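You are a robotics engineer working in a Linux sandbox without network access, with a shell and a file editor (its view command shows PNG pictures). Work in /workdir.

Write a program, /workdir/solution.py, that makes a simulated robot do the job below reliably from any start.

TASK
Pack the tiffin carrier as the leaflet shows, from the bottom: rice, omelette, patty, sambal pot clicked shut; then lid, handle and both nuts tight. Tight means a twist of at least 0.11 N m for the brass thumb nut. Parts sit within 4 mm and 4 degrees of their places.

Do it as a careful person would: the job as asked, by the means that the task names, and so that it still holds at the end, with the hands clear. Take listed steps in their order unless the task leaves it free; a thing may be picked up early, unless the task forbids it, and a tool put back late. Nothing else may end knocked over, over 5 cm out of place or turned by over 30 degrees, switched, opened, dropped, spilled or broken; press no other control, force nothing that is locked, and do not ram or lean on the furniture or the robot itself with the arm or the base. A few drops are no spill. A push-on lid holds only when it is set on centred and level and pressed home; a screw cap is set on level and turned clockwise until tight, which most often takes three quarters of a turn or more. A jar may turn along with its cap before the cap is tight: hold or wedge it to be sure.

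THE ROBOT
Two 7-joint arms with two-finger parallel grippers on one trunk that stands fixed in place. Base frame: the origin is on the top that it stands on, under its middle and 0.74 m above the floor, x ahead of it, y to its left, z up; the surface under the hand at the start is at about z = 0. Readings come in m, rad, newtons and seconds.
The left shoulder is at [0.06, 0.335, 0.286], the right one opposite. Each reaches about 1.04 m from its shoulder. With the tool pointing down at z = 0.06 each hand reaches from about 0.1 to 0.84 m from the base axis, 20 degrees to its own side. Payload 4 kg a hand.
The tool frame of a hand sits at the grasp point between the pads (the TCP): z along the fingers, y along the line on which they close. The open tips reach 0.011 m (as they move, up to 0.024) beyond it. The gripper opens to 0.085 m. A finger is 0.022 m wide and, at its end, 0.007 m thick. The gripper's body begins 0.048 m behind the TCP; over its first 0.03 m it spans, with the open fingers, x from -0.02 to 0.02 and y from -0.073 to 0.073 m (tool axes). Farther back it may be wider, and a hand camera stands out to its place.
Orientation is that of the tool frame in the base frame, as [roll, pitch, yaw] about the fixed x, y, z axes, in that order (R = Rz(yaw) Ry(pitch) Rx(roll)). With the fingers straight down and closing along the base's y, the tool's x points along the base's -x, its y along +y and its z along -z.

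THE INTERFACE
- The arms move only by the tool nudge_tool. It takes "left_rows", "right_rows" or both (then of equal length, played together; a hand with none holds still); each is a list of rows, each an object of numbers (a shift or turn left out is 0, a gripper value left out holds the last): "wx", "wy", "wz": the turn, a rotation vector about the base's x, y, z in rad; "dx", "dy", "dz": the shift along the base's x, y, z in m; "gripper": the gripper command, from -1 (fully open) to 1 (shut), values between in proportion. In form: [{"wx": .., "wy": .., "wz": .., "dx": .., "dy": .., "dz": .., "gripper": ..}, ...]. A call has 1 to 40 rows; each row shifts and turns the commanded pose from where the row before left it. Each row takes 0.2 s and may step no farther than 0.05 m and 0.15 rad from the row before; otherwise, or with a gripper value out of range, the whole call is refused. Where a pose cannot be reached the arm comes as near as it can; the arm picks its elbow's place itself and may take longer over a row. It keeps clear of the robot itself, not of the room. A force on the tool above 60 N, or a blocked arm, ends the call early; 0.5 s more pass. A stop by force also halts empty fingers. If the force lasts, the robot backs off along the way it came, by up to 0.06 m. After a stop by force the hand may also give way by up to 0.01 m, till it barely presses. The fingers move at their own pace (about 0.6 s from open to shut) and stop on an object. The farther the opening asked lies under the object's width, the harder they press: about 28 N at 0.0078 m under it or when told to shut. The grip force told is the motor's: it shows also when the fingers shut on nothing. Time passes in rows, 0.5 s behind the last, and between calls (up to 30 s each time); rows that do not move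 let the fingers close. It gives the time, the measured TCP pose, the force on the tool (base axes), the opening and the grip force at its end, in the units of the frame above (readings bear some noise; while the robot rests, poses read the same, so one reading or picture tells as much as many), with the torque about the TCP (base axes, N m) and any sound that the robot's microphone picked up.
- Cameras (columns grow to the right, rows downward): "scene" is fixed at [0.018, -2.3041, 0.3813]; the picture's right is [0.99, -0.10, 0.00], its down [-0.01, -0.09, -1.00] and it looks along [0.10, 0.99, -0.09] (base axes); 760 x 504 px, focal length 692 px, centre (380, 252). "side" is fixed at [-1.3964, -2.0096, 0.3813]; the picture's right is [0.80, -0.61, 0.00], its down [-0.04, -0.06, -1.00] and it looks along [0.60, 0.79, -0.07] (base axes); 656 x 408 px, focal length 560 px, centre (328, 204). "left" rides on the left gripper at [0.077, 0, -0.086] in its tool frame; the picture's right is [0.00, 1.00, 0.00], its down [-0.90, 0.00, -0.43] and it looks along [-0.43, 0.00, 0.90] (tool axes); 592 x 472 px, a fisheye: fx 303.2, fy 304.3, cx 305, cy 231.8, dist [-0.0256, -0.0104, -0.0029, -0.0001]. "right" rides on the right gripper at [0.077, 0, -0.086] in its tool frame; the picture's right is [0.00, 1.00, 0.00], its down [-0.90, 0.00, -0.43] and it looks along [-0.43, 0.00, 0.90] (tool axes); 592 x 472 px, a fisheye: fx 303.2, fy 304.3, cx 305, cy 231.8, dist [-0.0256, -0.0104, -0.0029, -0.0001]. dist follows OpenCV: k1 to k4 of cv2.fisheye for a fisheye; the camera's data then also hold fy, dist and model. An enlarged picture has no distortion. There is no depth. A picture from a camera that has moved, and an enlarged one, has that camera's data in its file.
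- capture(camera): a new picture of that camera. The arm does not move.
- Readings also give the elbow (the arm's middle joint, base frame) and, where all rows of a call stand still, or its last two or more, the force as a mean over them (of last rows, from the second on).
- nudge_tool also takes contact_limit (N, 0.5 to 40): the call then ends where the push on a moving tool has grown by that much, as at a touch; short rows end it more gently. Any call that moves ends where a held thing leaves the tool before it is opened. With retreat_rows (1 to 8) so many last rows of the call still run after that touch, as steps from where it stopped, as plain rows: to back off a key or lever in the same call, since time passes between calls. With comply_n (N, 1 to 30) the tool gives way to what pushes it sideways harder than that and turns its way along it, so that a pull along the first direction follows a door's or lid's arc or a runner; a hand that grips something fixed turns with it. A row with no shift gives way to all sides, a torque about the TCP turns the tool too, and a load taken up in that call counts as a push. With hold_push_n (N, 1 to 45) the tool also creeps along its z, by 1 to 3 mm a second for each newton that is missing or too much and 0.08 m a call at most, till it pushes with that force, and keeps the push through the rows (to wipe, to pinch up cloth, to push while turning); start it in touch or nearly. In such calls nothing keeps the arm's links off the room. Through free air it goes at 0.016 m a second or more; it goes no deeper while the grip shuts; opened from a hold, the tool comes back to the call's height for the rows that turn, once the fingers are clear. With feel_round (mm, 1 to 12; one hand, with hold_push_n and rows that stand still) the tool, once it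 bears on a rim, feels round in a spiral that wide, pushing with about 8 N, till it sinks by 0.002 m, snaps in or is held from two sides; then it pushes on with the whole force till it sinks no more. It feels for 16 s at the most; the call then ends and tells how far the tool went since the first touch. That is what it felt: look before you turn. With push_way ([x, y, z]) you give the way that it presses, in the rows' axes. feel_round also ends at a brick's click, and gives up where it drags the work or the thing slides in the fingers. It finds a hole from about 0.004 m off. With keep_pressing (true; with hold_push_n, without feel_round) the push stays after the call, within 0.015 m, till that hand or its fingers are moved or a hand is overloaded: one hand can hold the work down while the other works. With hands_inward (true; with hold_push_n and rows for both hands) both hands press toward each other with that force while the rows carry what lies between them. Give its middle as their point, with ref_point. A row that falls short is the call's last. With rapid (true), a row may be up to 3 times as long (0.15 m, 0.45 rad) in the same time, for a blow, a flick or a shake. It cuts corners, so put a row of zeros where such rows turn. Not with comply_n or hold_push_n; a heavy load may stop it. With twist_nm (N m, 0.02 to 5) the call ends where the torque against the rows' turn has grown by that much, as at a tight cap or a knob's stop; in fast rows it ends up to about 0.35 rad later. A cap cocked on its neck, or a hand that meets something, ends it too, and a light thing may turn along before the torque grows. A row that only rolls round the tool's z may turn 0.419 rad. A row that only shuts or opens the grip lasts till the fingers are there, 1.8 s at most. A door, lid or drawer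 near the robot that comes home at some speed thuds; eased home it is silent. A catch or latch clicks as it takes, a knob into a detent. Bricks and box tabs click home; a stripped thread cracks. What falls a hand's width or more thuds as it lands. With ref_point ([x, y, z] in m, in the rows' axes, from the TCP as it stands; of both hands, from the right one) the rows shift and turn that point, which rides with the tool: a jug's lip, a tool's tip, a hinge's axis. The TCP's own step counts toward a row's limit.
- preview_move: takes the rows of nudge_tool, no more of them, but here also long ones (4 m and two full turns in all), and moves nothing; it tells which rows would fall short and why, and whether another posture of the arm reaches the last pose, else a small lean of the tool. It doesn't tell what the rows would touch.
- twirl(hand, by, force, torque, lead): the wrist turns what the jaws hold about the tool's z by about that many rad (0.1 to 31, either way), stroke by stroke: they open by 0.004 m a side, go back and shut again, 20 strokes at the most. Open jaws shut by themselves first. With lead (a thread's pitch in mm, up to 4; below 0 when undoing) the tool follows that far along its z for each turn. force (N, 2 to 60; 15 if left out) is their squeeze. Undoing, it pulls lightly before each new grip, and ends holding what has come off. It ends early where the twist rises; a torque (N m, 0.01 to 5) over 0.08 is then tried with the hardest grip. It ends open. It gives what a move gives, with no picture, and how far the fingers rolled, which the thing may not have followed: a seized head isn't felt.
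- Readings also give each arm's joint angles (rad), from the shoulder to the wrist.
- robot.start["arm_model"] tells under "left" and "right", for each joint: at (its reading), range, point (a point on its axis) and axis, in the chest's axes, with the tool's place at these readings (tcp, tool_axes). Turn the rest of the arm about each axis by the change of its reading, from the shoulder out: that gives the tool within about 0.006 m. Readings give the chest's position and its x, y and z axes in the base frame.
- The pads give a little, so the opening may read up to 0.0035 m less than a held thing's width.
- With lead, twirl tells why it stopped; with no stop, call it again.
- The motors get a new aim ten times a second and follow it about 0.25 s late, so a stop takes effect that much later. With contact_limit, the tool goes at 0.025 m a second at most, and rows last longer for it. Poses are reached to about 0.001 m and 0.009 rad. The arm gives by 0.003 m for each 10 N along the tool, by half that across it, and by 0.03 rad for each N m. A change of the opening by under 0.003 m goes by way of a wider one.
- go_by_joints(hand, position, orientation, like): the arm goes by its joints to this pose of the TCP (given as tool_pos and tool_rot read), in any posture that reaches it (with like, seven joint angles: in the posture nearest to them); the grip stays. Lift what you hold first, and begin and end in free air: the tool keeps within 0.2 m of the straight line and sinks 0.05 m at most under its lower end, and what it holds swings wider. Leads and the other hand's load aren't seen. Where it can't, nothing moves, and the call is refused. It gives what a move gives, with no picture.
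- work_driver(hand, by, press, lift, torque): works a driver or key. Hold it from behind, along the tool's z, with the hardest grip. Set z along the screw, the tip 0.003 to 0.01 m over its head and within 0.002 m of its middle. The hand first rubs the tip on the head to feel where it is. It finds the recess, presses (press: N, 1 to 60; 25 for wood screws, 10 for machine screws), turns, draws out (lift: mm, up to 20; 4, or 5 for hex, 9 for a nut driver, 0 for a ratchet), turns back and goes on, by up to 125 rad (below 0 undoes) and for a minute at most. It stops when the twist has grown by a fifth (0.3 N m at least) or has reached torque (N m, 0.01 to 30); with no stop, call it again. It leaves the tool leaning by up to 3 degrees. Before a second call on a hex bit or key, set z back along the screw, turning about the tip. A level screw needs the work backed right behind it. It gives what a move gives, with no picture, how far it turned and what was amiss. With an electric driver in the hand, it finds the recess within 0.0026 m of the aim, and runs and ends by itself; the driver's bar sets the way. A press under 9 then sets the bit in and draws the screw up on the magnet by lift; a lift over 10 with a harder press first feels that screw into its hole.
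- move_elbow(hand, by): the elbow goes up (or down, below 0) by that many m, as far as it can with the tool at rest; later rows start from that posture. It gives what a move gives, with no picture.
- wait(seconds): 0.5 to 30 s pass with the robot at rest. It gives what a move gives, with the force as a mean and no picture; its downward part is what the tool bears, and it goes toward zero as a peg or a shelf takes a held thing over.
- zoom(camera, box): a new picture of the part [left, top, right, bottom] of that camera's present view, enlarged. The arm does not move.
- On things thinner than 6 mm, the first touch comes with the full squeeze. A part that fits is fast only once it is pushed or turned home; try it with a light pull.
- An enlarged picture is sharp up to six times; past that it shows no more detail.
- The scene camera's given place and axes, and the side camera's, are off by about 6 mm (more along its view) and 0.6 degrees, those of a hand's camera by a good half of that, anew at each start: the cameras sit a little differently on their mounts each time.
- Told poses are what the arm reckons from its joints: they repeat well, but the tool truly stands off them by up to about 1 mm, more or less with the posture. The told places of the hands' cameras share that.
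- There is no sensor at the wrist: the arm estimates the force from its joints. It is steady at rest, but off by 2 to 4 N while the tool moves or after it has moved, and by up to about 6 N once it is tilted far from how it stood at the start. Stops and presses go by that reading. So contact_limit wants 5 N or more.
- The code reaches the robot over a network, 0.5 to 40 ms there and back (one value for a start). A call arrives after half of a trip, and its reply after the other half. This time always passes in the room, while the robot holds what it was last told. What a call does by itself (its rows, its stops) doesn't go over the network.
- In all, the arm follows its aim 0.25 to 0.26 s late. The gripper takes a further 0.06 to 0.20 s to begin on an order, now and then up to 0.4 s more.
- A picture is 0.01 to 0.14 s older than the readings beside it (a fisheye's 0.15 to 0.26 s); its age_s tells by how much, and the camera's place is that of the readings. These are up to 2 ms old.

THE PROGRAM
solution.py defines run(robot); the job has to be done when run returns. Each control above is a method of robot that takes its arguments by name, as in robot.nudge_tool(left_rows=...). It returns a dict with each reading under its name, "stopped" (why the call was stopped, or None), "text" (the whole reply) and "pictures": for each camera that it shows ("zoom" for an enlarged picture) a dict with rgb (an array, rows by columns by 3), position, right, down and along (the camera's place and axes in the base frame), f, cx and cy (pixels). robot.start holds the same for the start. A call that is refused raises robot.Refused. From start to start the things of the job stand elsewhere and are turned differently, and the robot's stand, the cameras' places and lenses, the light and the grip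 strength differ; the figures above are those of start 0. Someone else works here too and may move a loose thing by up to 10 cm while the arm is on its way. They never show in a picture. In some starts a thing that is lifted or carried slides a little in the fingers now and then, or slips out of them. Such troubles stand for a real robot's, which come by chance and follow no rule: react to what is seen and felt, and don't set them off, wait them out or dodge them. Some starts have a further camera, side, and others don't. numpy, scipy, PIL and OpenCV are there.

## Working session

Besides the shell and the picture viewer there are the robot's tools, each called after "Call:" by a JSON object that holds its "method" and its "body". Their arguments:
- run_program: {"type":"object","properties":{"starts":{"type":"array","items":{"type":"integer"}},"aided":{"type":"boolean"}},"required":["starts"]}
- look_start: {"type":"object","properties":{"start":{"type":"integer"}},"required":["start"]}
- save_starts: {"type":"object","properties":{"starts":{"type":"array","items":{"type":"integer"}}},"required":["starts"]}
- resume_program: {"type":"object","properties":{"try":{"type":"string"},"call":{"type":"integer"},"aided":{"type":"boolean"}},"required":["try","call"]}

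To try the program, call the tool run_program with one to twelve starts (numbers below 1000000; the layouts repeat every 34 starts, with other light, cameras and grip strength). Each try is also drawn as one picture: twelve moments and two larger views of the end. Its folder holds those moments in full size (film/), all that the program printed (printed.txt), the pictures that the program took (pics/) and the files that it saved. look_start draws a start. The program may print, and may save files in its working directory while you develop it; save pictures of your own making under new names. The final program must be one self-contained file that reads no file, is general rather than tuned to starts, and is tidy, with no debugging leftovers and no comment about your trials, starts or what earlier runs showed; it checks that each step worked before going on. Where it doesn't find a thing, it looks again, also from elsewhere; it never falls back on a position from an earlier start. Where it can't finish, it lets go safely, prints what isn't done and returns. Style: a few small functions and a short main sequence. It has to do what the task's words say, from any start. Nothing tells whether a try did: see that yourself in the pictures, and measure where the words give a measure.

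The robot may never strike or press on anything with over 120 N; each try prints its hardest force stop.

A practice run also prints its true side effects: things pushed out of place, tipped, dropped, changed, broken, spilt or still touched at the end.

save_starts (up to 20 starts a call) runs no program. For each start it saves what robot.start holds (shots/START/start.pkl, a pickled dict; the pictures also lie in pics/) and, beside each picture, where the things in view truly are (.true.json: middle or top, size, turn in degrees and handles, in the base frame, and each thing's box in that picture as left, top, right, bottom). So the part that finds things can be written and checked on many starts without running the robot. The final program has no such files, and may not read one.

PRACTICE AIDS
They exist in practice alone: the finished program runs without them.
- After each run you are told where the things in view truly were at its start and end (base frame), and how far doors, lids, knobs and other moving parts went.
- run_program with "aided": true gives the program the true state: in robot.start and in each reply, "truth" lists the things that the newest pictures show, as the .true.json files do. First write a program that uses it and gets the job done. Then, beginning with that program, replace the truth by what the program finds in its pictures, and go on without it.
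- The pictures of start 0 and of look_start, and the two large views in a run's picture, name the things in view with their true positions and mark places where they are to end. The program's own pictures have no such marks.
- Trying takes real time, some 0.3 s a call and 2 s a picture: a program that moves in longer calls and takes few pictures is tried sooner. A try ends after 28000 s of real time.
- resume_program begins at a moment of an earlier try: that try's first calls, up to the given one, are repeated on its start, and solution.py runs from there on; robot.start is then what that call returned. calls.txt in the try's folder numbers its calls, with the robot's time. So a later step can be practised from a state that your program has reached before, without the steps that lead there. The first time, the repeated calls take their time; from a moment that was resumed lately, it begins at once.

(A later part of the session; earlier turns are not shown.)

Call:
{"method": "run_program", "body": {"starts": [1,3,4,5,6,7,10,21,30,31,33,9], "aided": true}}

```text
start 1: the program ran to its end; ended at 1313 s after 653 calls; force stops 1, the hardest at 60 N; side effects: none; picture: runs/010_start1/film.png
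truly, at the start (base frame, m): tiffin frame middle [0.279, 0.22, 0.119], turned 90.0 degrees; enamel tin middle [0.204, 0.47, 0.031], turned 0.0 degrees; enamel tin middle [0.413, 0.412, 0.031], turned -90.0 degrees; enamel tin middle [0.137, -0.149, 0.027], turned 85.0 degrees; enamel tin middle [0.428, 0.057, 0.031], turned 2.0 degrees; rice mound middle [0.191, 0.599, 0.024], turned -170.0 degrees; spring onion omelette middle [0.515, 0.468, 0.013], turned 92.0 degrees; potato patty middle [0.595, -0.071, 0.011], turned -121.0 degrees; sambal pot middle [0.17, 0.143, 0.018], turned -156.0 degrees; enamel lid middle [0.51, 0.623, 0.018], turned -149.0 degrees; carrying handle middle [0.453, 0.212, 0.032], turned -90.0 degrees; sambal pot lid middle [0.415, -0.224, 0.014], turned 170.0 degrees; brass thumb nut middle [0.305, -0.194, 0.016], turned -125.0 degrees; brass thumb nut middle [0.243, -0.267, 0.008], turned 78.0 degrees; beige prep board middle [0.338, 0.212, 0.004], turned -90.0 degrees; tiffin leaflet middle [0.62, 0.208, 0.133], turned -89.0 degrees
truly, at the end (base frame, m): tiffin frame middle [0.279, 0.21, 0.119], turned 92.0 degrees; enamel tin middle [0.28, 0.209, 0.036], turned 92.0 degrees; enamel tin middle [0.279, 0.21, 0.078], turned -88.0 degrees; enamel tin middle [0.278, 0.21, 0.12], turned 93.0 degrees; enamel tin middle [0.278, 0.209, 0.162], turned -88.0 degrees; rice mound middle [0.28, 0.209, 0.032], turned 41.0 degrees; spring onion omelette middle [0.278, 0.211, 0.067], turned -17.0 degrees; potato patty middle [0.276, 0.217, 0.111], turned 152.0 degrees; sambal pot middle [0.272, 0.226, 0.155], turned 166.0 degrees; enamel lid middle [0.277, 0.208, 0.192], turned 152.0 degrees; carrying handle middle [0.278, 0.209, 0.228],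 turned -88.0 degrees; sambal pot lid middle [0.272, 0.226, 0.166], turned -135.0 degrees; brass thumb nut middle [0.282, 0.144, 0.229], turned -79.0 degrees; brass thumb nut middle [0.276, 0.276, 0.225], turned 101.0 degrees; beige prep board middle [0.338, 0.212, 0.004], turned -90.0 degrees; tiffin leaflet middle [0.62, 0.208, 0.133], turned -89.0 degrees
Traceback (most recent call last):
  File "solution.py", line 807, in find
    for row, column in zip(*linear_sum_assignment(merits, maximize=True)) if merits[row, column] > 0.5]
                            ~~~~~~~~~~~~~~~~~~~~~^^^^^^^^^^^^^^^^^^^^^^^
ValueError: expected a matrix (2-D array), got a 1 array
real 2973 s, robot 1313 s, calls 653, cpu 51, seated 13 ['trouble: the patty is not where it was', 'trouble: the nut is not where it was']

start 3: the program ran to its end; ended at 560 s after 364 calls; force stops 0; side effects: tf pot lid is still touched; picture: runs/010_start3/film.png
truly, at the start (base frame, m): tiffin frame middle [0.323, 0.112, 0.119], turned -90.0 degrees; enamel tin middle [0.288, 0.311, 0.031], turned -5.0 degrees; enamel tin middle [0.437, 0.288, 0.031], turned 89.0 degrees; enamel tin middle [0.164, -0.059, 0.029], turned 85.0 degrees; enamel tin middle [0.388, -0.072, 0.031], turned 35.0 degrees; rice mound middle [0.165, 0.106, 0.021], turned -79.0 degrees; spring onion omelette middle [0.295, 0.495, 0.017], turned 11.0 degrees; potato patty middle [0.397, -0.387, 0.011], turned -174.0 degrees; sambal pot middle [0.492, -0.329, 0.02], turned -31.0 degrees; enamel lid middle [0.491, 0.476, 0.02], turned 117.0 degrees; carrying handle middle [0.453, 0.112, 0.032], turned -90.0 degrees; sambal pot lid middle [0.191, -0.315, 0.014], turned 123.0 degrees; brass thumb nut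 middle [0.192, -0.394, 0.008], turned -70.0 degrees; brass thumb nut middle [0.394, -0.307, 0.016], turned -5.0 degrees; beige prep board middle [0.338, 0.112, 0.004], turned -90.0 degrees; tiffin leaflet middle [0.628, 0.099, 0.133], turned -91.0 degrees
truly, at the end (base frame, m): tiffin frame middle [0.323, 0.112, 0.119], turned -90.0 degrees; enamel tin middle [0.323, 0.113, 0.036], turned 90.0 degrees; enamel tin middle [0.322, 0.111, 0.078], turned 90.0 degrees; enamel tin middle [0.323, 0.112, 0.12], turned 90.0 degrees; enamel tin middle [0.323, 0.112, 0.162], turned 90.0 degrees; rice mound middle [0.322, 0.111, 0.032], turned -148.0 degrees; spring onion omelette middle [0.322, 0.111, 0.067], turned -49.0 degrees; potato patty middle [0.323, 0.112, 0.111], turned -104.0 degrees; sambal pot middle [0.323, 0.113, 0.155], turned 29.0 degrees; enamel lid middle [0.491, 0.476, 0.02], turned 117.0 degrees; carrying handle middle [0.453, 0.112, 0.032], turned -90.0 degrees; sambal pot lid middle [0.191, -0.315, 0.183], turned 123.0 degrees; brass thumb nut middle [0.192, -0.394, 0.008], turned -70.0 degrees; brass thumb nut middle [0.394, -0.307, 0.016], turned -5.0 degrees; white prep board middle [0.293, -0.217, -0.116], turned -90.0 degrees; orange t-shirt middle [0.284, -0.742, 0.01], its own corners (two of the hem, then the upper outer ends) [[0.492, -0.909, 0.002], [0.489, -0.601, 0.014], [0.261, -0.627, 0.012], [0.259, -0.874, 0.004]], the middle of its top edge [0.083, -0.727, 0.013], 63% lying open
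Traceback (most recent call last):
  File "solution.py", line 1300, in insist
    raise Trouble("too many attempts")
<run_path>.Trouble: too many attempts
real 1094 s, robot 560 s, calls 364, cpu 27, seated 8 ['trouble: the left arm fell short', 'trouble: the left arm fell short', 'trouble: the left arm fell short', 'trouble: the left arm fell short', 'trouble: the left arm fell short']

start 4: the program ran to its end; ended at 479 s after 251 calls; force stops 0; side effects: none; picture: runs/010_start4/film.png
truly, at the start (base frame, m): tiffin frame middle [0.247, 0.039, 0.119], turned 142.0 degrees; enamel tin middle [0.185, 0.219, 0.031], turned -10.0 degrees; enamel tin middle [0.413, 0.212, 0.031], turned -90.0 degrees; enamel tin middle [0.139, -0.16, 0.027], turned 144.0 degrees; enamel tin middle [0.534, -0.294, 0.028], turned -79.0 degrees; rice mound middle [0.16, 0.364, 0.02], turned 157.0 degrees; spring onion omelette middle [0.16, 0.529, 0.009], turned 108.0 degrees; potato patty middle [0.173, -0.39, 0.017], turned -106.0 degrees; sambal pot middle [0.408, -0.259, 0.02], turned -19.0 degrees; enamel lid middle [0.487, 0.423, 0.02], turned -14.0 degrees; carrying handle middle [0.453, 0.012, 0.032], turned -90.0 degrees; sambal pot lid middle [0.413, -0.141, 0.014], turned -110.0 degrees; brass thumb nut middle [0.356, -0.47, 0.008], turned -88.0 degrees; brass thumb nut middle [0.342, -0.252, 0.016], turned -60.0 degrees; beige prep board middle [0.338, 0.012, 0.004], turned -90.0 degrees; tiffin leaflet middle [0.623, 0.032, 0.133], turned -92.0 degrees
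truly, at the end (base frame, m): tiffin frame middle [0.247, 0.039, 0.119], turned 142.0 degrees; enamel tin middle [0.248, 0.038, 0.036], turned -38.0 degrees; enamel tin middle [0.413, 0.212, 0.031], turned -90.0 degrees; enamel tin middle [0.139, -0.16, 0.027], turned 144.0 degrees; enamel tin middle [0.534, -0.294, 0.028], turned -79.0 degrees; rice mound middle [0.247, 0.037, 0.032], turned -66.0 degrees; spring onion omelette middle [0.16, 0.529, 0.009], turned 108.0 degrees; potato patty middle [0.173, -0.39, 0.017], turned -106.0 degrees; sambal pot middle [0.408, -0.259, 0.02], turned -19.0 degrees; enamel lid middle [0.487, 0.423, 0.02], turned -14.0 degrees; carrying handle middle [0.453, 0.012, 0.032], turned -90.0 degrees; sambal pot lid middle [0.413, -0.141, 0.014], turned -110.0 degrees; brass thumb nut middle [0.356, -0.47, 0.008], turned -88.0 degrees; brass thumb nut middle [0.342, -0.252, 0.016], turned -60.0 degrees; tiffin leaflet middle [0.623, 0.032, 0.133], turned -92.0 degrees; beige prep board middle [0.338, 0.012, 0.004], turned -90.0 degrees
Traceback (most recent call last):
  File "solution.py", line 1300, in insist
    raise Trouble("too many attempts")
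<run_path>.Trouble: too many attempts
real 838 s, robot 478 s, calls 251, cpu 62, seated 1 ['trouble: the rice does not show between the fingers', 'trouble: stopped in row 16 (right hand): the held thing left the tool;', 'trouble: the rice is not where it was', 'trouble: the rice is not where it was', 'trouble: the rice is not where it was']

start 5: the program ran to its end; ended at 370 s after 176 calls; force stops 0; side effects: none; picture: runs/010_start5/film.png
truly, at the start (base frame, m): tiffin frame middle [0.342, 0.029, 0.119], turned -27.0 degrees; enamel tin middle [0.253, 0.206, 0.031], turned -90.0 degrees; enamel tin middle [0.408, 0.205, 0.031], turned -90.0 degrees; enamel tin middle [0.167, -0.179, 0.031], turned 47.0 degrees; enamel tin middle [0.425, -0.202, 0.031], turned 100.0 degrees; rice mound middle [0.202, 0.409, 0.024], turned -116.0 degrees; spring onion omelette middle [0.309, 0.367, 0.017], turned -161.0 degrees; potato patty middle [0.184, -0.4, 0.019], turned 147.0 degrees; sambal pot middle [0.379, -0.411, 0.02], turned -72.0 degrees; enamel lid middle [0.481, 0.466, 0.018], turned 106.0 degrees; carrying handle middle [0.473, 0.017, 0.032], turned -84.0 degrees; sambal pot lid middle [0.295, -0.464, 0.01], turned -104.0 degrees; brass thumb nut middle [0.487, -0.392, 0.016], turned 42.0 degrees; brass thumb nut middle [0.582, -0.301, 0.008], turned -114.0 degrees; tiffin leaflet middle [0.626, 0.03, 0.133], turned -90.0 degrees; beige prep board middle [0.332, 0.005, 0.004], turned -90.0 degrees
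truly, at the end (base frame, m): tiffin frame middle [0.342, 0.029, 0.119], turned -27.0 degrees; enamel tin middle [0.342, 0.028, 0.036], turned -27.0 degrees; enamel tin middle [0.408, 0.205, 0.031], turned -90.0 degrees; enamel tin middle [0.167, -0.179, 0.031], turned 47.0 degrees; enamel tin middle [0.425, -0.202, 0.031], turned 100.0 degrees; rice mound middle [0.34, 0.01, 0.032], turned 140.0 degrees; spring onion omelette middle [0.309, 0.367, 0.017], turned -161.0 degrees; potato patty middle [0.184, -0.4, 0.019], turned 147.0 degrees; sambal pot middle [0.379, -0.411, 0.02], turned -72.0 degrees; enamel lid middle [0.481, 0.466, 0.018], turned 106.0 degrees; carrying handle middle [0.473, 0.017, 0.032], turned -84.0 degrees; sambal pot lid middle [0.295, -0.464, 0.01], turned -104.0 degrees; brass thumb nut middle [0.487, -0.392, 0.016], turned 42.0 degrees; brass thumb nut middle [0.582, -0.301, 0.008], turned -114.0 degrees; tiffin leaflet middle [0.626, 0.03, 0.133], turned -90.0 degrees; beige prep board middle [0.332, 0.005, 0.004], turned -90.0 degrees
Traceback (most recent call last):
  File "solution.py", line 1300, in insist
    raise Trouble("too many attempts")
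<run_path>.Trouble: too many attempts
real 664 s, robot 370 s, calls 176, cpu 56, seated 1 ['trouble: stopped (left hand): the held thing left the tool; the comman', 'trouble: the rice is not where it was', 'trouble: the rice is not where it was', 'trouble: the rice is not where it was', 'trouble: the rice is not where it was']

start 6: the program ran to its end; ended at 1529 s after 757 calls; force stops 0; side effects: none; picture: runs/010_start6/film.png
truly, at the start (base frame, m): tiffin frame middle [0.307, 0.025, 0.119], turned 104.0 degrees; enamel tin middle [0.236, 0.202, 0.031], turned -91.0 degrees; enamel tin middle [0.413, 0.212, 0.031], turned -90.0 degrees; enamel tin middle [0.231, -0.171, 0.031], turned -131.0 degrees; enamel tin middle [0.43, -0.203, 0.031], turned -113.0 degrees; rice mound middle [0.207, 0.387, 0.024], turned 76.0 degrees; spring onion omelette middle [0.334, 0.53, 0.009], turned 139.0 degrees; potato patty middle [0.161, -0.408, 0.015], turned -108.0 degrees; sambal pot middle [0.508, -0.384, 0.018], turned -128.0 degrees; enamel lid middle [0.454, 0.36, 0.02], turned 2.0 degrees; carrying handle middle [0.467, 0.019, 0.032], turned 75.0 degrees; sambal pot lid middle [0.293, -0.426, 0.014], turned -144.0 degrees; brass thumb nut middle [0.23, -0.318, 0.016], turned 175.0 degrees; brass thumb nut middle [0.45, -0.472, 0.008], turned 114.0 degrees; tiffin leaflet middle [0.623, 0.012, 0.133], turned -90.0 degrees; beige prep board middle [0.338, 0.012, 0.004], turned -90.0 degrees
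truly, at the end (base frame, m): tiffin frame middle [0.307, 0.028, 0.119], turned 103.0 degrees; enamel tin middle [0.308, 0.027, 0.036], turned -77.0 degrees; enamel tin middle [0.308, 0.027, 0.078], turned -77.0 degrees; enamel tin middle [0.307, 0.027, 0.12], turned -77.0 degrees; enamel tin middle [0.307, 0.027, 0.162], turned -77.0 degrees; rice mound middle [0.306, 0.028, 0.032], turned 39.0 degrees; spring onion omelette middle [0.307, 0.027, 0.067], turned 82.0 degrees; potato patty middle [0.307, 0.027, 0.111], turned -98.0 degrees; sambal pot middle [0.308, 0.028, 0.155], turned -76.0 degrees; enamel lid middle [0.306, 0.028, 0.192], turned -56.0 degrees; carrying handle middle [0.306, 0.027, 0.228], turned 103.0 degrees; sambal pot lid middle [0.308, 0.028, 0.166], turned -75.0 degrees; brass thumb nut middle [0.292, 0.092, 0.225], turned -158.0 degrees; brass thumb nut middle [0.321, -0.037, 0.225], turned 28.0 degrees; orange t-shirt middle [0.284, -0.842, 0.01], its own corners (two of the hem, then the upper outer ends) [[0.492, -1.009, 0.002], [0.489, -0.701, 0.014], [0.261, -0.727, 0.012], [0.259, -0.974, 0.004]], the middle of its top edge [0.083, -0.827, 0.013], 63% lying open
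real 3353 s, robot 1529 s, calls 757, cpu 64, seated 13 ['trouble: stopped in row 14 (right hand): the held thing left the tool;', 'trouble: stopped in row 1 (left hand): the held thing left the tool; t', 'trouble: stopped in row 1 (right hand): the held thing left the tool; ']

start 7: the program ran to its end; ended at 926 s after 546 calls; force stops 0; side effects: none; picture: runs/010_start7/film.png
truly, at the start (base frame, m): tiffin frame middle [0.161, -0.061, 0.119], turned -126.0 degrees; enamel tin middle [0.163, 0.159, 0.031], turned 174.0 degrees; enamel tin middle [0.353, 0.102, 0.031], turned 2.0 degrees; enamel tin middle [0.204, -0.246, 0.031], turned -91.0 degrees; enamel tin middle [0.359, -0.226, 0.031], turned 176.0 degrees; rice mound middle [0.334, 0.211, 0.024], turned 163.0 degrees; spring onion omelette middle [0.264, 0.415, 0.014], turned -26.0 degrees; potato patty middle [0.012, -0.218, 0.011], turned 31.0 degrees; sambal pot middle [0.327, -0.328, 0.02], turned -13.0 degrees; enamel lid middle [0.389, 0.337, 0.02], turned 91.0 degrees; carrying handle middle [0.363, -0.02, 0.032], turned 158.0 degrees; sambal pot lid middle [0.403, -0.486, 0.014], turned 139.0 degrees; brass thumb nut middle [0.268, -0.517, 0.008], turned -101.0 degrees; brass thumb nut middle [0.533, -0.408, 0.008], turned -91.0 degrees; tiffin leaflet middle [0.58, -0.062, 0.133], turned -88.0 degrees; beige prep board middle [0.286, -0.047, 0.004], turned -91.0 degrees
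truly, at the end (base frame, m): tiffin frame middle [0.161, -0.061, 0.119], turned -126.0 degrees; enamel tin middle [0.162, -0.061, 0.036], turned 54.0 degrees; enamel tin middle [0.162, -0.061, 0.078], turned 54.0 degrees; enamel tin middle [0.162, -0.06, 0.12], turned -127.0 degrees; enamel tin middle [0.161, -0.061, 0.162], turned -126.0 degrees; rice mound middle [0.163, -0.06, 0.032], turned 147.0 degrees; potato patty middle [0.161, -0.061, 0.111], turned 154.0 degrees; sambal pot middle [0.161, -0.06, 0.155], turned 61.0 degrees; enamel lid middle [0.161, -0.06, 0.192], turned 15.0 degrees; carrying handle middle [0.363, -0.02, 0.032], turned 158.0 degrees; sambal pot lid middle [0.161, -0.06, 0.166], turned -138.0 degrees; brass thumb nut middle [0.268, -0.517, 0.008], turned -101.0 degrees; brass thumb nut middle [0.533, -0.408, 0.008], turned -91.0 degrees; beige prep board middle [0.286, -0.047, 0.004], turned -91.0 degrees; tiffin leaflet middle [0.58, -0.062, 0.133], turned -88.0 degrees; red gas cooker middle [0.273, -0.038, -0.211], turned -90.0 degrees
Traceback (most recent call last):
  File "solution.py", line 1300, in insist
    raise Trouble("too many attempts")
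<run_path>.Trouble: too many attempts
real 1737 s, robot 926 s, calls 546, cpu 46, seated 10 ['trouble: the handle is not where it was', 'trouble: the handle is not where it was', 'trouble: the handle is not where it was', 'trouble: the handle is not where it was', 'trouble: the handle is not where it was']

start 10: the program ran to its end; ended at 468 s after 270 calls; force stops 0; side effects: none; picture: runs/010_start10/film.png
truly, at the start (base frame, m): tiffin frame middle [0.313, -0.075, 0.119], turned -179.0 degrees; enamel tin middle [0.169, 0.135, 0.03], turned 169.0 degrees; enamel tin middle [0.413, 0.112, 0.031], turned -90.0 degrees; enamel tin middle [0.258, -0.255, 0.031], turned 91.0 degrees; enamel tin middle [0.413, -0.288, 0.031], turned -90.0 degrees; rice mound middle [0.149, 0.262, 0.016], turned -114.0 degrees; spring onion omelette middle [0.247, 0.345, 0.017], turned 36.0 degrees; potato patty middle [0.18, -0.466, 0.019], turned 23.0 degrees; sambal pot middle [0.123, -0.206, 0.012], turned -67.0 degrees; enamel lid middle [0.481, 0.337, 0.02], turned 119.0 degrees; carrying handle middle [0.463, -0.114, 0.032], turned -72.0 degrees; sambal pot lid middle [0.331, -0.543, 0.012], turned -123.0 degrees; brass thumb nut middle [0.282, -0.384, 0.016], turned 9.0 degrees; brass thumb nut middle [0.485, -0.512, 0.016], turned 139.0 degrees; tiffin leaflet middle [0.623, -0.081, 0.133], turned -92.0 degrees; beige prep board middle [0.338, -0.088, 0.004], turned -90.0 degrees
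truly, at the end (base frame, m): tiffin frame middle [0.313, -0.075, 0.119], turned -179.0 degrees; enamel tin middle [0.314, -0.075, 0.036], turned 2.0 degrees; enamel tin middle [0.413, 0.112, 0.031], turned -90.0 degrees; enamel tin middle [0.258, -0.255, 0.031], turned 91.0 degrees; enamel tin middle [0.413, -0.288, 0.031], turned -90.0 degrees; rice mound middle [0.149, 0.263, 0.016], turned -117.0 degrees; spring onion omelette middle [0.247, 0.345, 0.017], turned 36.0 degrees; potato patty middle [0.18, -0.466, 0.019], turned 23.0 degrees; sambal pot middle [0.123, -0.206, 0.012], turned -67.0 degrees; enamel lid middle [0.481, 0.337, 0.02], turned 119.0 degrees; carrying handle middle [0.463, -0.114, 0.032], turned -72.0 degrees; sambal pot lid middle [0.331, -0.543, 0.012], turned -123.0 degrees; brass thumb nut middle [0.282, -0.384, 0.016], turned 9.0 degrees; brass thumb nut middle [0.485, -0.512, 0.016], turned 139.0 degrees; beige prep board middle [0.338, -0.088, 0.004], turned -90.0 degrees; grey prep board middle [0.293, -0.087, -0.256], turned -90.0 degrees
Traceback (most recent call last):
  File "solution.py", line 1300, in insist
    raise Trouble("too many attempts")
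<run_path>.Trouble: too many attempts
real 803 s, robot 468 s, calls 270, cpu 53, seated 1 ['trouble: stopped in row 3 (left hand): the held thing left the tool; t', 'trouble: stopped in row 4 (left hand): the held thing left the tool; t', 'trouble: stopped in row 4 (left hand): the held thing left the tool; t', 'trouble: stopped in row 3 (left hand): the held thing left the tool; t', 'trouble: the rice is not where it was']

start 21: the program ran to its end; ended at 1420 s after 689 calls; force stops 0; side effects: none; picture: runs/010_start21/film.png
truly, at the start (base frame, m): tiffin frame middle [0.233, -0.009, 0.119], turned -73.0 degrees; enamel tin middle [0.203, 0.223, 0.031], turned -1.0 degrees; enamel tin middle [0.42, 0.205, 0.031], turned -19.0 degrees; enamel tin middle [0.242, -0.191, 0.031], turned 169.0 degrees; enamel tin middle [0.418, -0.22, 0.031], turned 95.0 degrees; rice mound middle [0.228, 0.347, 0.024], turned -90.0 degrees; spring onion omelette middle [0.211, 0.433, 0.017], turned 140.0 degrees; potato patty middle [0.36, -0.369, 0.019], turned -86.0 degrees; sambal pot middle [0.227, -0.411, 0.02], turned 109.0 degrees; enamel lid middle [0.395, 0.414, 0.02], turned -2.0 degrees; carrying handle middle [0.44, -0.017, 0.032], turned -61.0 degrees; sambal pot lid middle [0.331, -0.44, 0.013], turned -5.0 degrees; brass thumb nut middle [0.301, -0.506, 0.008], turned -68.0 degrees; brass thumb nut middle [0.507, -0.379, 0.009], turned 150.0 degrees; tiffin leaflet middle [0.634, -0.057, 0.133], turned -90.0 degrees; beige prep board middle [0.338, 0.012, 0.004], turned -90.0 degrees
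truly, at the end (base frame, m): tiffin frame middle [0.235, -0.007, 0.119], turned -77.0 degrees; enamel tin middle [0.235, -0.008, 0.036], turned 103.0 degrees; enamel tin middle [0.236, -0.007, 0.078], turned -77.0 degrees; enamel tin middle [0.236, -0.008, 0.12], turned 103.0 degrees; enamel tin middle [0.234, -0.007, 0.162], turned 103.0 degrees; rice mound middle [0.236, -0.007, 0.032], turned -73.0 degrees; spring onion omelette middle [0.235, -0.006, 0.067], turned 103.0 degrees; potato patty middle [0.235, -0.007, 0.111], turned -33.0 degrees; sambal pot middle [0.235, -0.005, 0.155], turned -169.0 degrees; enamel lid middle [0.234, -0.006, 0.192], turned -79.0 degrees; carrying handle middle [0.234, -0.007, 0.228], turned -77.0 degrees; sambal pot lid middle [0.235, -0.005, 0.166], turned 117.0 degrees; brass thumb nut middle [0.22, 0.057, 0.225], turned 77.0 degrees; brass thumb nut middle [0.25, -0.071, 0.225], turned -153.0 degrees; orange t-shirt middle [0.284, -0.842, 0.01], its own corners (two of the hem, then the upper outer ends) [[0.492, -1.009, 0.002], [0.489, -0.701, 0.014], [0.261, -0.727, 0.012], [0.259, -0.974, 0.004]], the middle of its top edge [0.083, -0.827, 0.013], 63% lying open
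real 3203 s, robot 1420 s, calls 689, cpu 58, seated 13 ['trouble: the tin has caught on a rod']

start 30: the program ran to its end; ended at 1602 s after 836 calls; force stops 0; side effects: tf handle is still touched; picture: runs/010_start30/film.png
truly, at the start (base frame, m): tiffin frame middle [0.323, -0.088, 0.119], turned -90.0 degrees; enamel tin middle [0.258, 0.112, 0.031], turned -90.0 degrees; enamel tin middle [0.413, 0.112, 0.031], turned -90.0 degrees; enamel tin middle [0.258, -0.288, 0.031], turned -90.0 degrees; enamel tin middle [0.413, -0.288, 0.031], turned -90.0 degrees; rice mound middle [0.273, 0.237, 0.024], turned 163.0 degrees; spring onion omelette middle [0.251, 0.365, 0.016], turned -107.0 degrees; potato patty middle [0.109, -0.216, 0.011], turned 7.0 degrees; sambal pot middle [0.362, -0.471, 0.02], turned 115.0 degrees; enamel lid middle [0.491, 0.315, 0.02], turned -3.0 degrees; carrying handle middle [0.417, -0.115, 0.032], turned -89.0 degrees; sambal pot lid middle [0.264, -0.431, 0.014], turned -125.0 degrees; brass thumb nut middle [0.519, -0.357, 0.012], turned 87.0 degrees; brass thumb nut middle [0.472, -0.589, 0.008], turned -109.0 degrees; tiffin leaflet middle [0.633, -0.069, 0.133], turned -91.0 degrees; beige prep board middle [0.338, -0.088, 0.004], turned -90.0 degrees
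truly, at the end (base frame, m): tiffin frame middle [0.359, 0.274, 0.279], turned -90.0 degrees; enamel tin middle [0.358, 0.264, 0.196], turned -90.0 degrees; enamel tin middle [0.358, 0.269, 0.238], turned -90.0 degrees; enamel tin middle [0.358, 0.273, 0.28], turned -90.0 degrees; enamel tin middle [0.359, 0.277, 0.322], turned -90.0 degrees; rice mound middle [0.361, 0.275, 0.192], turned 156.0 degrees; spring onion omelette middle [0.359, 0.268, 0.227], turned -85.0 degrees; potato patty middle [0.363, 0.275, 0.271], turned -72.0 degrees; sambal pot middle [0.38, 0.284, 0.314], turned 172.0 degrees; enamel lid middle [0.359, 0.279, 0.352], turned -62.0 degrees; carrying handle middle [0.36, 0.285, 0.39], turned 90.0 degrees; sambal pot lid middle [0.38, 0.285, 0.324], turned -35.0 degrees; brass thumb nut middle [0.359, 0.351, 0.377], turned 65.0 degrees; brass thumb nut middle [0.359, 0.22, 0.394], turned 153.0 degrees; beige prep board middle [0.338, -0.088, 0.004], turned -90.0 degrees
Traceback (most recent call last):
  File "solution.py", line 807, in find
    for row, column in zip(*linear_sum_assignment(merits, maximize=True)) if merits[row, column] > 0.5]
                            ~~~~~~~~~~~~~~~~~~~~~^^^^^^^^^^^^^^^^^^^^^^^
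ValueError: expected a matrix (2-D array), got a 1 array
real 3467 s, robot 1602 s, calls 836, cpu 76, seated 13 ['trouble: the tin is not where it was', 'trouble: stopped in row 7 (right hand): the held thing left the tool; ', 'trouble: the nut does not come to its seat', 'trouble: the nut is not where it was']

start 31: the program ran to its end; ended at 355 s after 177 calls; force stops 0; side effects: none; picture: runs/010_start31/film.png
truly, at the start (base frame, m): tiffin frame middle [0.373, 0.115, 0.119], turned -69.0 degrees; enamel tin middle [0.206, 0.31, 0.031], turned -93.0 degrees; enamel tin middle [0.378, 0.3, 0.031], turned 10.0 degrees; enamel tin middle [0.234, -0.079, 0.031], turned 5.0 degrees; enamel tin middle [0.415, -0.119, 0.031], turned 6.0 degrees; rice mound middle [0.145, 0.489, 0.02], turned 130.0 degrees; spring onion omelette middle [0.299, 0.537, 0.017], turned 46.0 degrees; potato patty middle [0.322, -0.409, 0.011], turned -173.0 degrees; sambal pot middle [0.372, -0.29, 0.02], turned -164.0 degrees; enamel lid middle [0.445, 0.515, 0.02], turned -158.0 degrees; carrying handle middle [0.491, 0.172, 0.032], turned 91.0 degrees; sambal pot lid middle [0.171, -0.244, 0.012], turned -87.0 degrees; brass thumb nut middle [0.492, -0.291, 0.016], turned 160.0 degrees; brass thumb nut middle [0.203, -0.319, 0.016], turned -125.0 degrees; beige prep board middle [0.335, 0.104, 0.004], turned -89.0 degrees; tiffin leaflet middle [0.623, 0.132, 0.133], turned -92.0 degrees
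truly, at the end (base frame, m): tiffin frame middle [0.373, 0.115, 0.119], turned -70.0 degrees; enamel tin middle [0.372, 0.114, 0.036], turned -70.0 degrees; enamel tin middle [0.378, 0.3, 0.031], turned 10.0 degrees; enamel tin middle [0.234, -0.079, 0.031], turned 5.0 degrees; enamel tin middle [0.415, -0.119, 0.031], turned 6.0 degrees; rice mound middle [0.366, 0.54, 0.024], turned 24.0 degrees; spring onion omelette middle [0.299, 0.537, 0.017], turned 46.0 degrees; potato patty middle [0.322, -0.409, 0.011], turned -173.0 degrees; sambal pot middle [0.372, -0.29, 0.02], turned -164.0 degrees; enamel lid middle [0.447, 0.514, 0.02], turned -156.0 degrees; carrying handle middle [0.491, 0.172, 0.032], turned 91.0 degrees; sambal pot lid middle [0.171, -0.244, 0.012], turned -87.0 degrees; brass thumb nut middle [0.492, -0.291, 0.016], turned 160.0 degrees; brass thumb nut middle [0.203, -0.319, 0.016], turned -125.0 degrees
Traceback (most recent call last):
  File "solution.py", line 1300, in insist
    raise Trouble("too many attempts")
<run_path>.Trouble: too many attempts
real 739 s, robot 355 s, calls 177, cpu 47, seated 1 ['trouble: the left arm fell short', 'trouble: the rice is not where it was', 'trouble: the rice is not where it was', 'trouble: the rice is not where it was', 'trouble: stopped (left hand): the held thing left the tool; the comman']

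start 33: the program ran to its end; ended at 284 s after 158 calls; force stops 0; side effects: none; picture: runs/010_start33/film.png
truly, at the start (base frame, m): tiffin frame middle [0.309, 0.008, 0.119], turned -90.0 degrees; enamel tin middle [0.267, 0.208, 0.031], turned -82.0 degrees; enamel tin middle [0.399, 0.208, 0.031], turned -90.0 degrees; enamel tin middle [0.245, -0.193, 0.031], turned -90.0 degrees; enamel tin middle [0.4, -0.192, 0.031], turned -90.0 degrees; rice mound middle [0.061, 0.167, 0.016], turned 60.0 degrees; spring onion omelette middle [0.307, 0.522, 0.009], turned 116.0 degrees; potato patty middle [0.278, -0.456, 0.015], turned 27.0 degrees; sambal pot middle [0.149, -0.053, 0.017], turned -61.0 degrees; enamel lid middle [0.477, 0.464, 0.019], turned 107.0 degrees; carrying handle middle [0.439, 0.008, 0.032], turned -90.0 degrees; sambal pot lid middle [0.575, -0.389, 0.006], turned 142.0 degrees; brass thumb nut middle [0.214, -0.451, 0.011], turned -62.0 degrees; brass thumb nut middle [0.37, -0.362, 0.016], turned 112.0 degrees; beige prep board middle [0.324, 0.008, 0.004], turned -90.0 degrees; tiffin leaflet middle [0.614, -0.034, 0.133], turned -93.0 degrees
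truly, at the end (base frame, m): tiffin frame middle [0.309, 0.008, 0.119], turned -90.0 degrees; enamel tin middle [0.309, 0.006, 0.036], turned -90.0 degrees; enamel tin middle [0.399, 0.208, 0.031], turned -90.0 degrees; enamel tin middle [0.245, -0.193, 0.031], turned -90.0 degrees; enamel tin middle [0.4, -0.192, 0.031], turned -90.0 degrees; rice mound middle [0.061, 0.167, 0.016], turned 60.0 degrees; spring onion omelette middle [0.307, 0.522, 0.009], turned 116.0 degrees; potato patty middle [0.278, -0.456, 0.015], turned 27.0 degrees; sambal pot middle [0.149, -0.053, 0.017], turned -61.0 degrees; enamel lid middle [0.477, 0.464, 0.019], turned 107.0 degrees; carrying handle middle [0.439, 0.008, 0.032], turned -90.0 degrees; sambal pot lid middle [0.575, -0.389, 0.006], turned 142.0 degrees; brass thumb nut middle [0.214, -0.451, 0.011], turned -62.0 degrees; brass thumb nut middle [0.37, -0.362, 0.016], turned 112.0 degrees; beige prep board middle [0.324, 0.008, 0.004], turned -90.0 degrees
Traceback (most recent call last):
  File "solution.py", line 1300, in insist
    raise Trouble("too many attempts")
<run_path>.Trouble: too many attempts
real 517 s, robot 284 s, calls 158, cpu 50, seated 1 ['trouble: the right arm fell short', 'trouble: the right arm fell short', 'trouble: the right arm fell short', 'trouble: the right arm fell short', 'trouble: the right arm fell short']

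start 9: the program ran to its end; ended at 1213 s after 757 calls; force stops 0; side effects: none; picture: runs/010_start9/film.png
truly, at the start (base frame, m): tiffin frame middle [0.323, 0.012, 0.119], turned -90.0 degrees; enamel tin middle [0.258, 0.212, 0.031], turned -90.0 degrees; enamel tin middle [0.413, 0.212, 0.031], turned -90.0 degrees; enamel tin middle [0.162, -0.158, 0.029], turned 169.0 degrees; enamel tin middle [0.433, -0.208, 0.031], turned 105.0 degrees; rice mound middle [0.17, 0.345, 0.022], turned -107.0 degrees; spring onion omelette middle [0.267, 0.459, 0.017], turned -46.0 degrees; potato patty middle [0.17, -0.314, 0.017], turned 146.0 degrees; sambal pot middle [0.29, -0.115, 0.02], turned -80.0 degrees; enamel lid middle [0.465, 0.442, 0.02], turned 168.0 degrees; carrying handle middle [0.494, 0.008, 0.032], turned -84.0 degrees; sambal pot lid middle [0.207, -0.452, 0.011], turned 70.0 degrees; brass thumb nut middle [0.439, -0.031, 0.016], turned -178.0 degrees; brass thumb nut middle [0.512, -0.388, 0.012], turned 94.0 degrees; beige prep board middle [0.338, 0.012, 0.004], turned -90.0 degrees; tiffin leaflet middle [0.628, -0.004, 0.133], turned -91.0 degrees
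truly, at the end (base frame, m): tiffin frame middle [0.321, 0.017, 0.119], turned -86.0 degrees; enamel tin middle [0.321, 0.018, 0.036], turned -87.0 degrees; enamel tin middle [0.321, 0.018, 0.078], turned -87.0 degrees; enamel tin middle [0.32, 0.017, 0.12], turned 94.0 degrees; enamel tin middle [0.322, 0.016, 0.162], turned 94.0 degrees; rice mound middle [0.32, 0.0, 0.032], turned 37.0 degrees; spring onion omelette middle [0.316, 0.014, 0.067], turned -105.0 degrees; potato patty middle [0.317, 0.039, 0.111], turned -31.0 degrees; sambal pot middle [0.309, 0.029, 0.155], turned -89.0 degrees; enamel lid middle [0.323, 0.016, 0.192], turned 99.0 degrees; carrying handle middle [0.472, 0.362, 0.032], turned 13.0 degrees; sambal pot lid middle [0.309, 0.029, 0.166], turned 141.0 degrees; brass thumb nut middle [0.439, -0.031, 0.016], turned -178.0 degrees; brass thumb nut middle [0.512, -0.388, 0.012], turned 94.0 degrees; orange t-shirt middle [0.284, -0.842, 0.01], its own corners (two of the hem, then the upper outer ends) [[0.492, -1.009, 0.002], [0.489, -0.701, 0.014], [0.261, -0.727, 0.012], [0.259, -0.974, 0.004]], the middle of its top edge [0.083, -0.827, 0.013], 63% lying open; tiffin leaflet middle [0.628, -0.004, 0.133], turned -91.0 degrees
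Traceback (most recent call last):
  File "solution.py", line 1300, in insist
    raise Trouble("too many attempts")
<run_path>.Trouble: too many attempts
real 2275 s, robot 1213 s, calls 757, cpu 77, seated 10 ['trouble: stopped in row 1 (left hand): the held thing left the tool; t', 'trouble: the omelette is not where it was', 'trouble: stopped in row 7 (left hand): the held thing left the tool; t', 'trouble: the carrier is not where it was', 'trouble: the handle is not where it was']
```

```bash
cd /workdir && ls && ls src dev runs | head -150 && wc -l src/*.py
```

```text
__pycache__
dev
pics
runs
shots
solution.py
src
start0
dev:
a.png
b.png
ba.py
base.py
build.sh
cal.pkl
calls.py
colors.py
dent.py
ed.py
ex1.py
ex2.py
ex3.py
ex4.py
ex5.py
ex6.py
ex7.py
ex8.py
fake.py
fing.py
geo1.py
geo2.py
harness.py
harness_old.py
layouts.py
m0.png
m1.png
m2.png
mont.py
moves.py
padfit.py
plan.py
plan0.png
plan1.png
plan2.png
reach.py
show.py
t_carrier.py
t_close.py
t_find.py
t_nut.py
t_plan.py
t_rice.py

runs:
003_start0
004_start13
004_start19
004_start4
005_start27
006_start13
006_start8
007_start13
007_start8
008_start0
008_start11
008_start15
008_start17
008_start18
008_start2
008_start21
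008_start26
008_start30
008_start33
008_start7
008_start9
009_start0
009_start13
009_start17
009_start2
009_start8
009_start9
010_start1
010_start10
010_start21
010_start3
010_start30
010_start31
010_start33
010_start4
010_start5
010_start6
010_start7
010_start9

src:
10_geom.py
20_hand.py
30_view.py
40_arm.py
50_parts.py
60_scene.py
70_plan.py
75_handle.py
80_job.py
   78 src/10_geom.py
   24 src/20_hand.py
  221 src/30_view.py
  138 src/40_arm.py
  140 src/50_parts.py
  206 src/60_scene.py
  173 src/70_plan.py
   97 src/75_handle.py
  235 src/80_job.py
 1312 total
```

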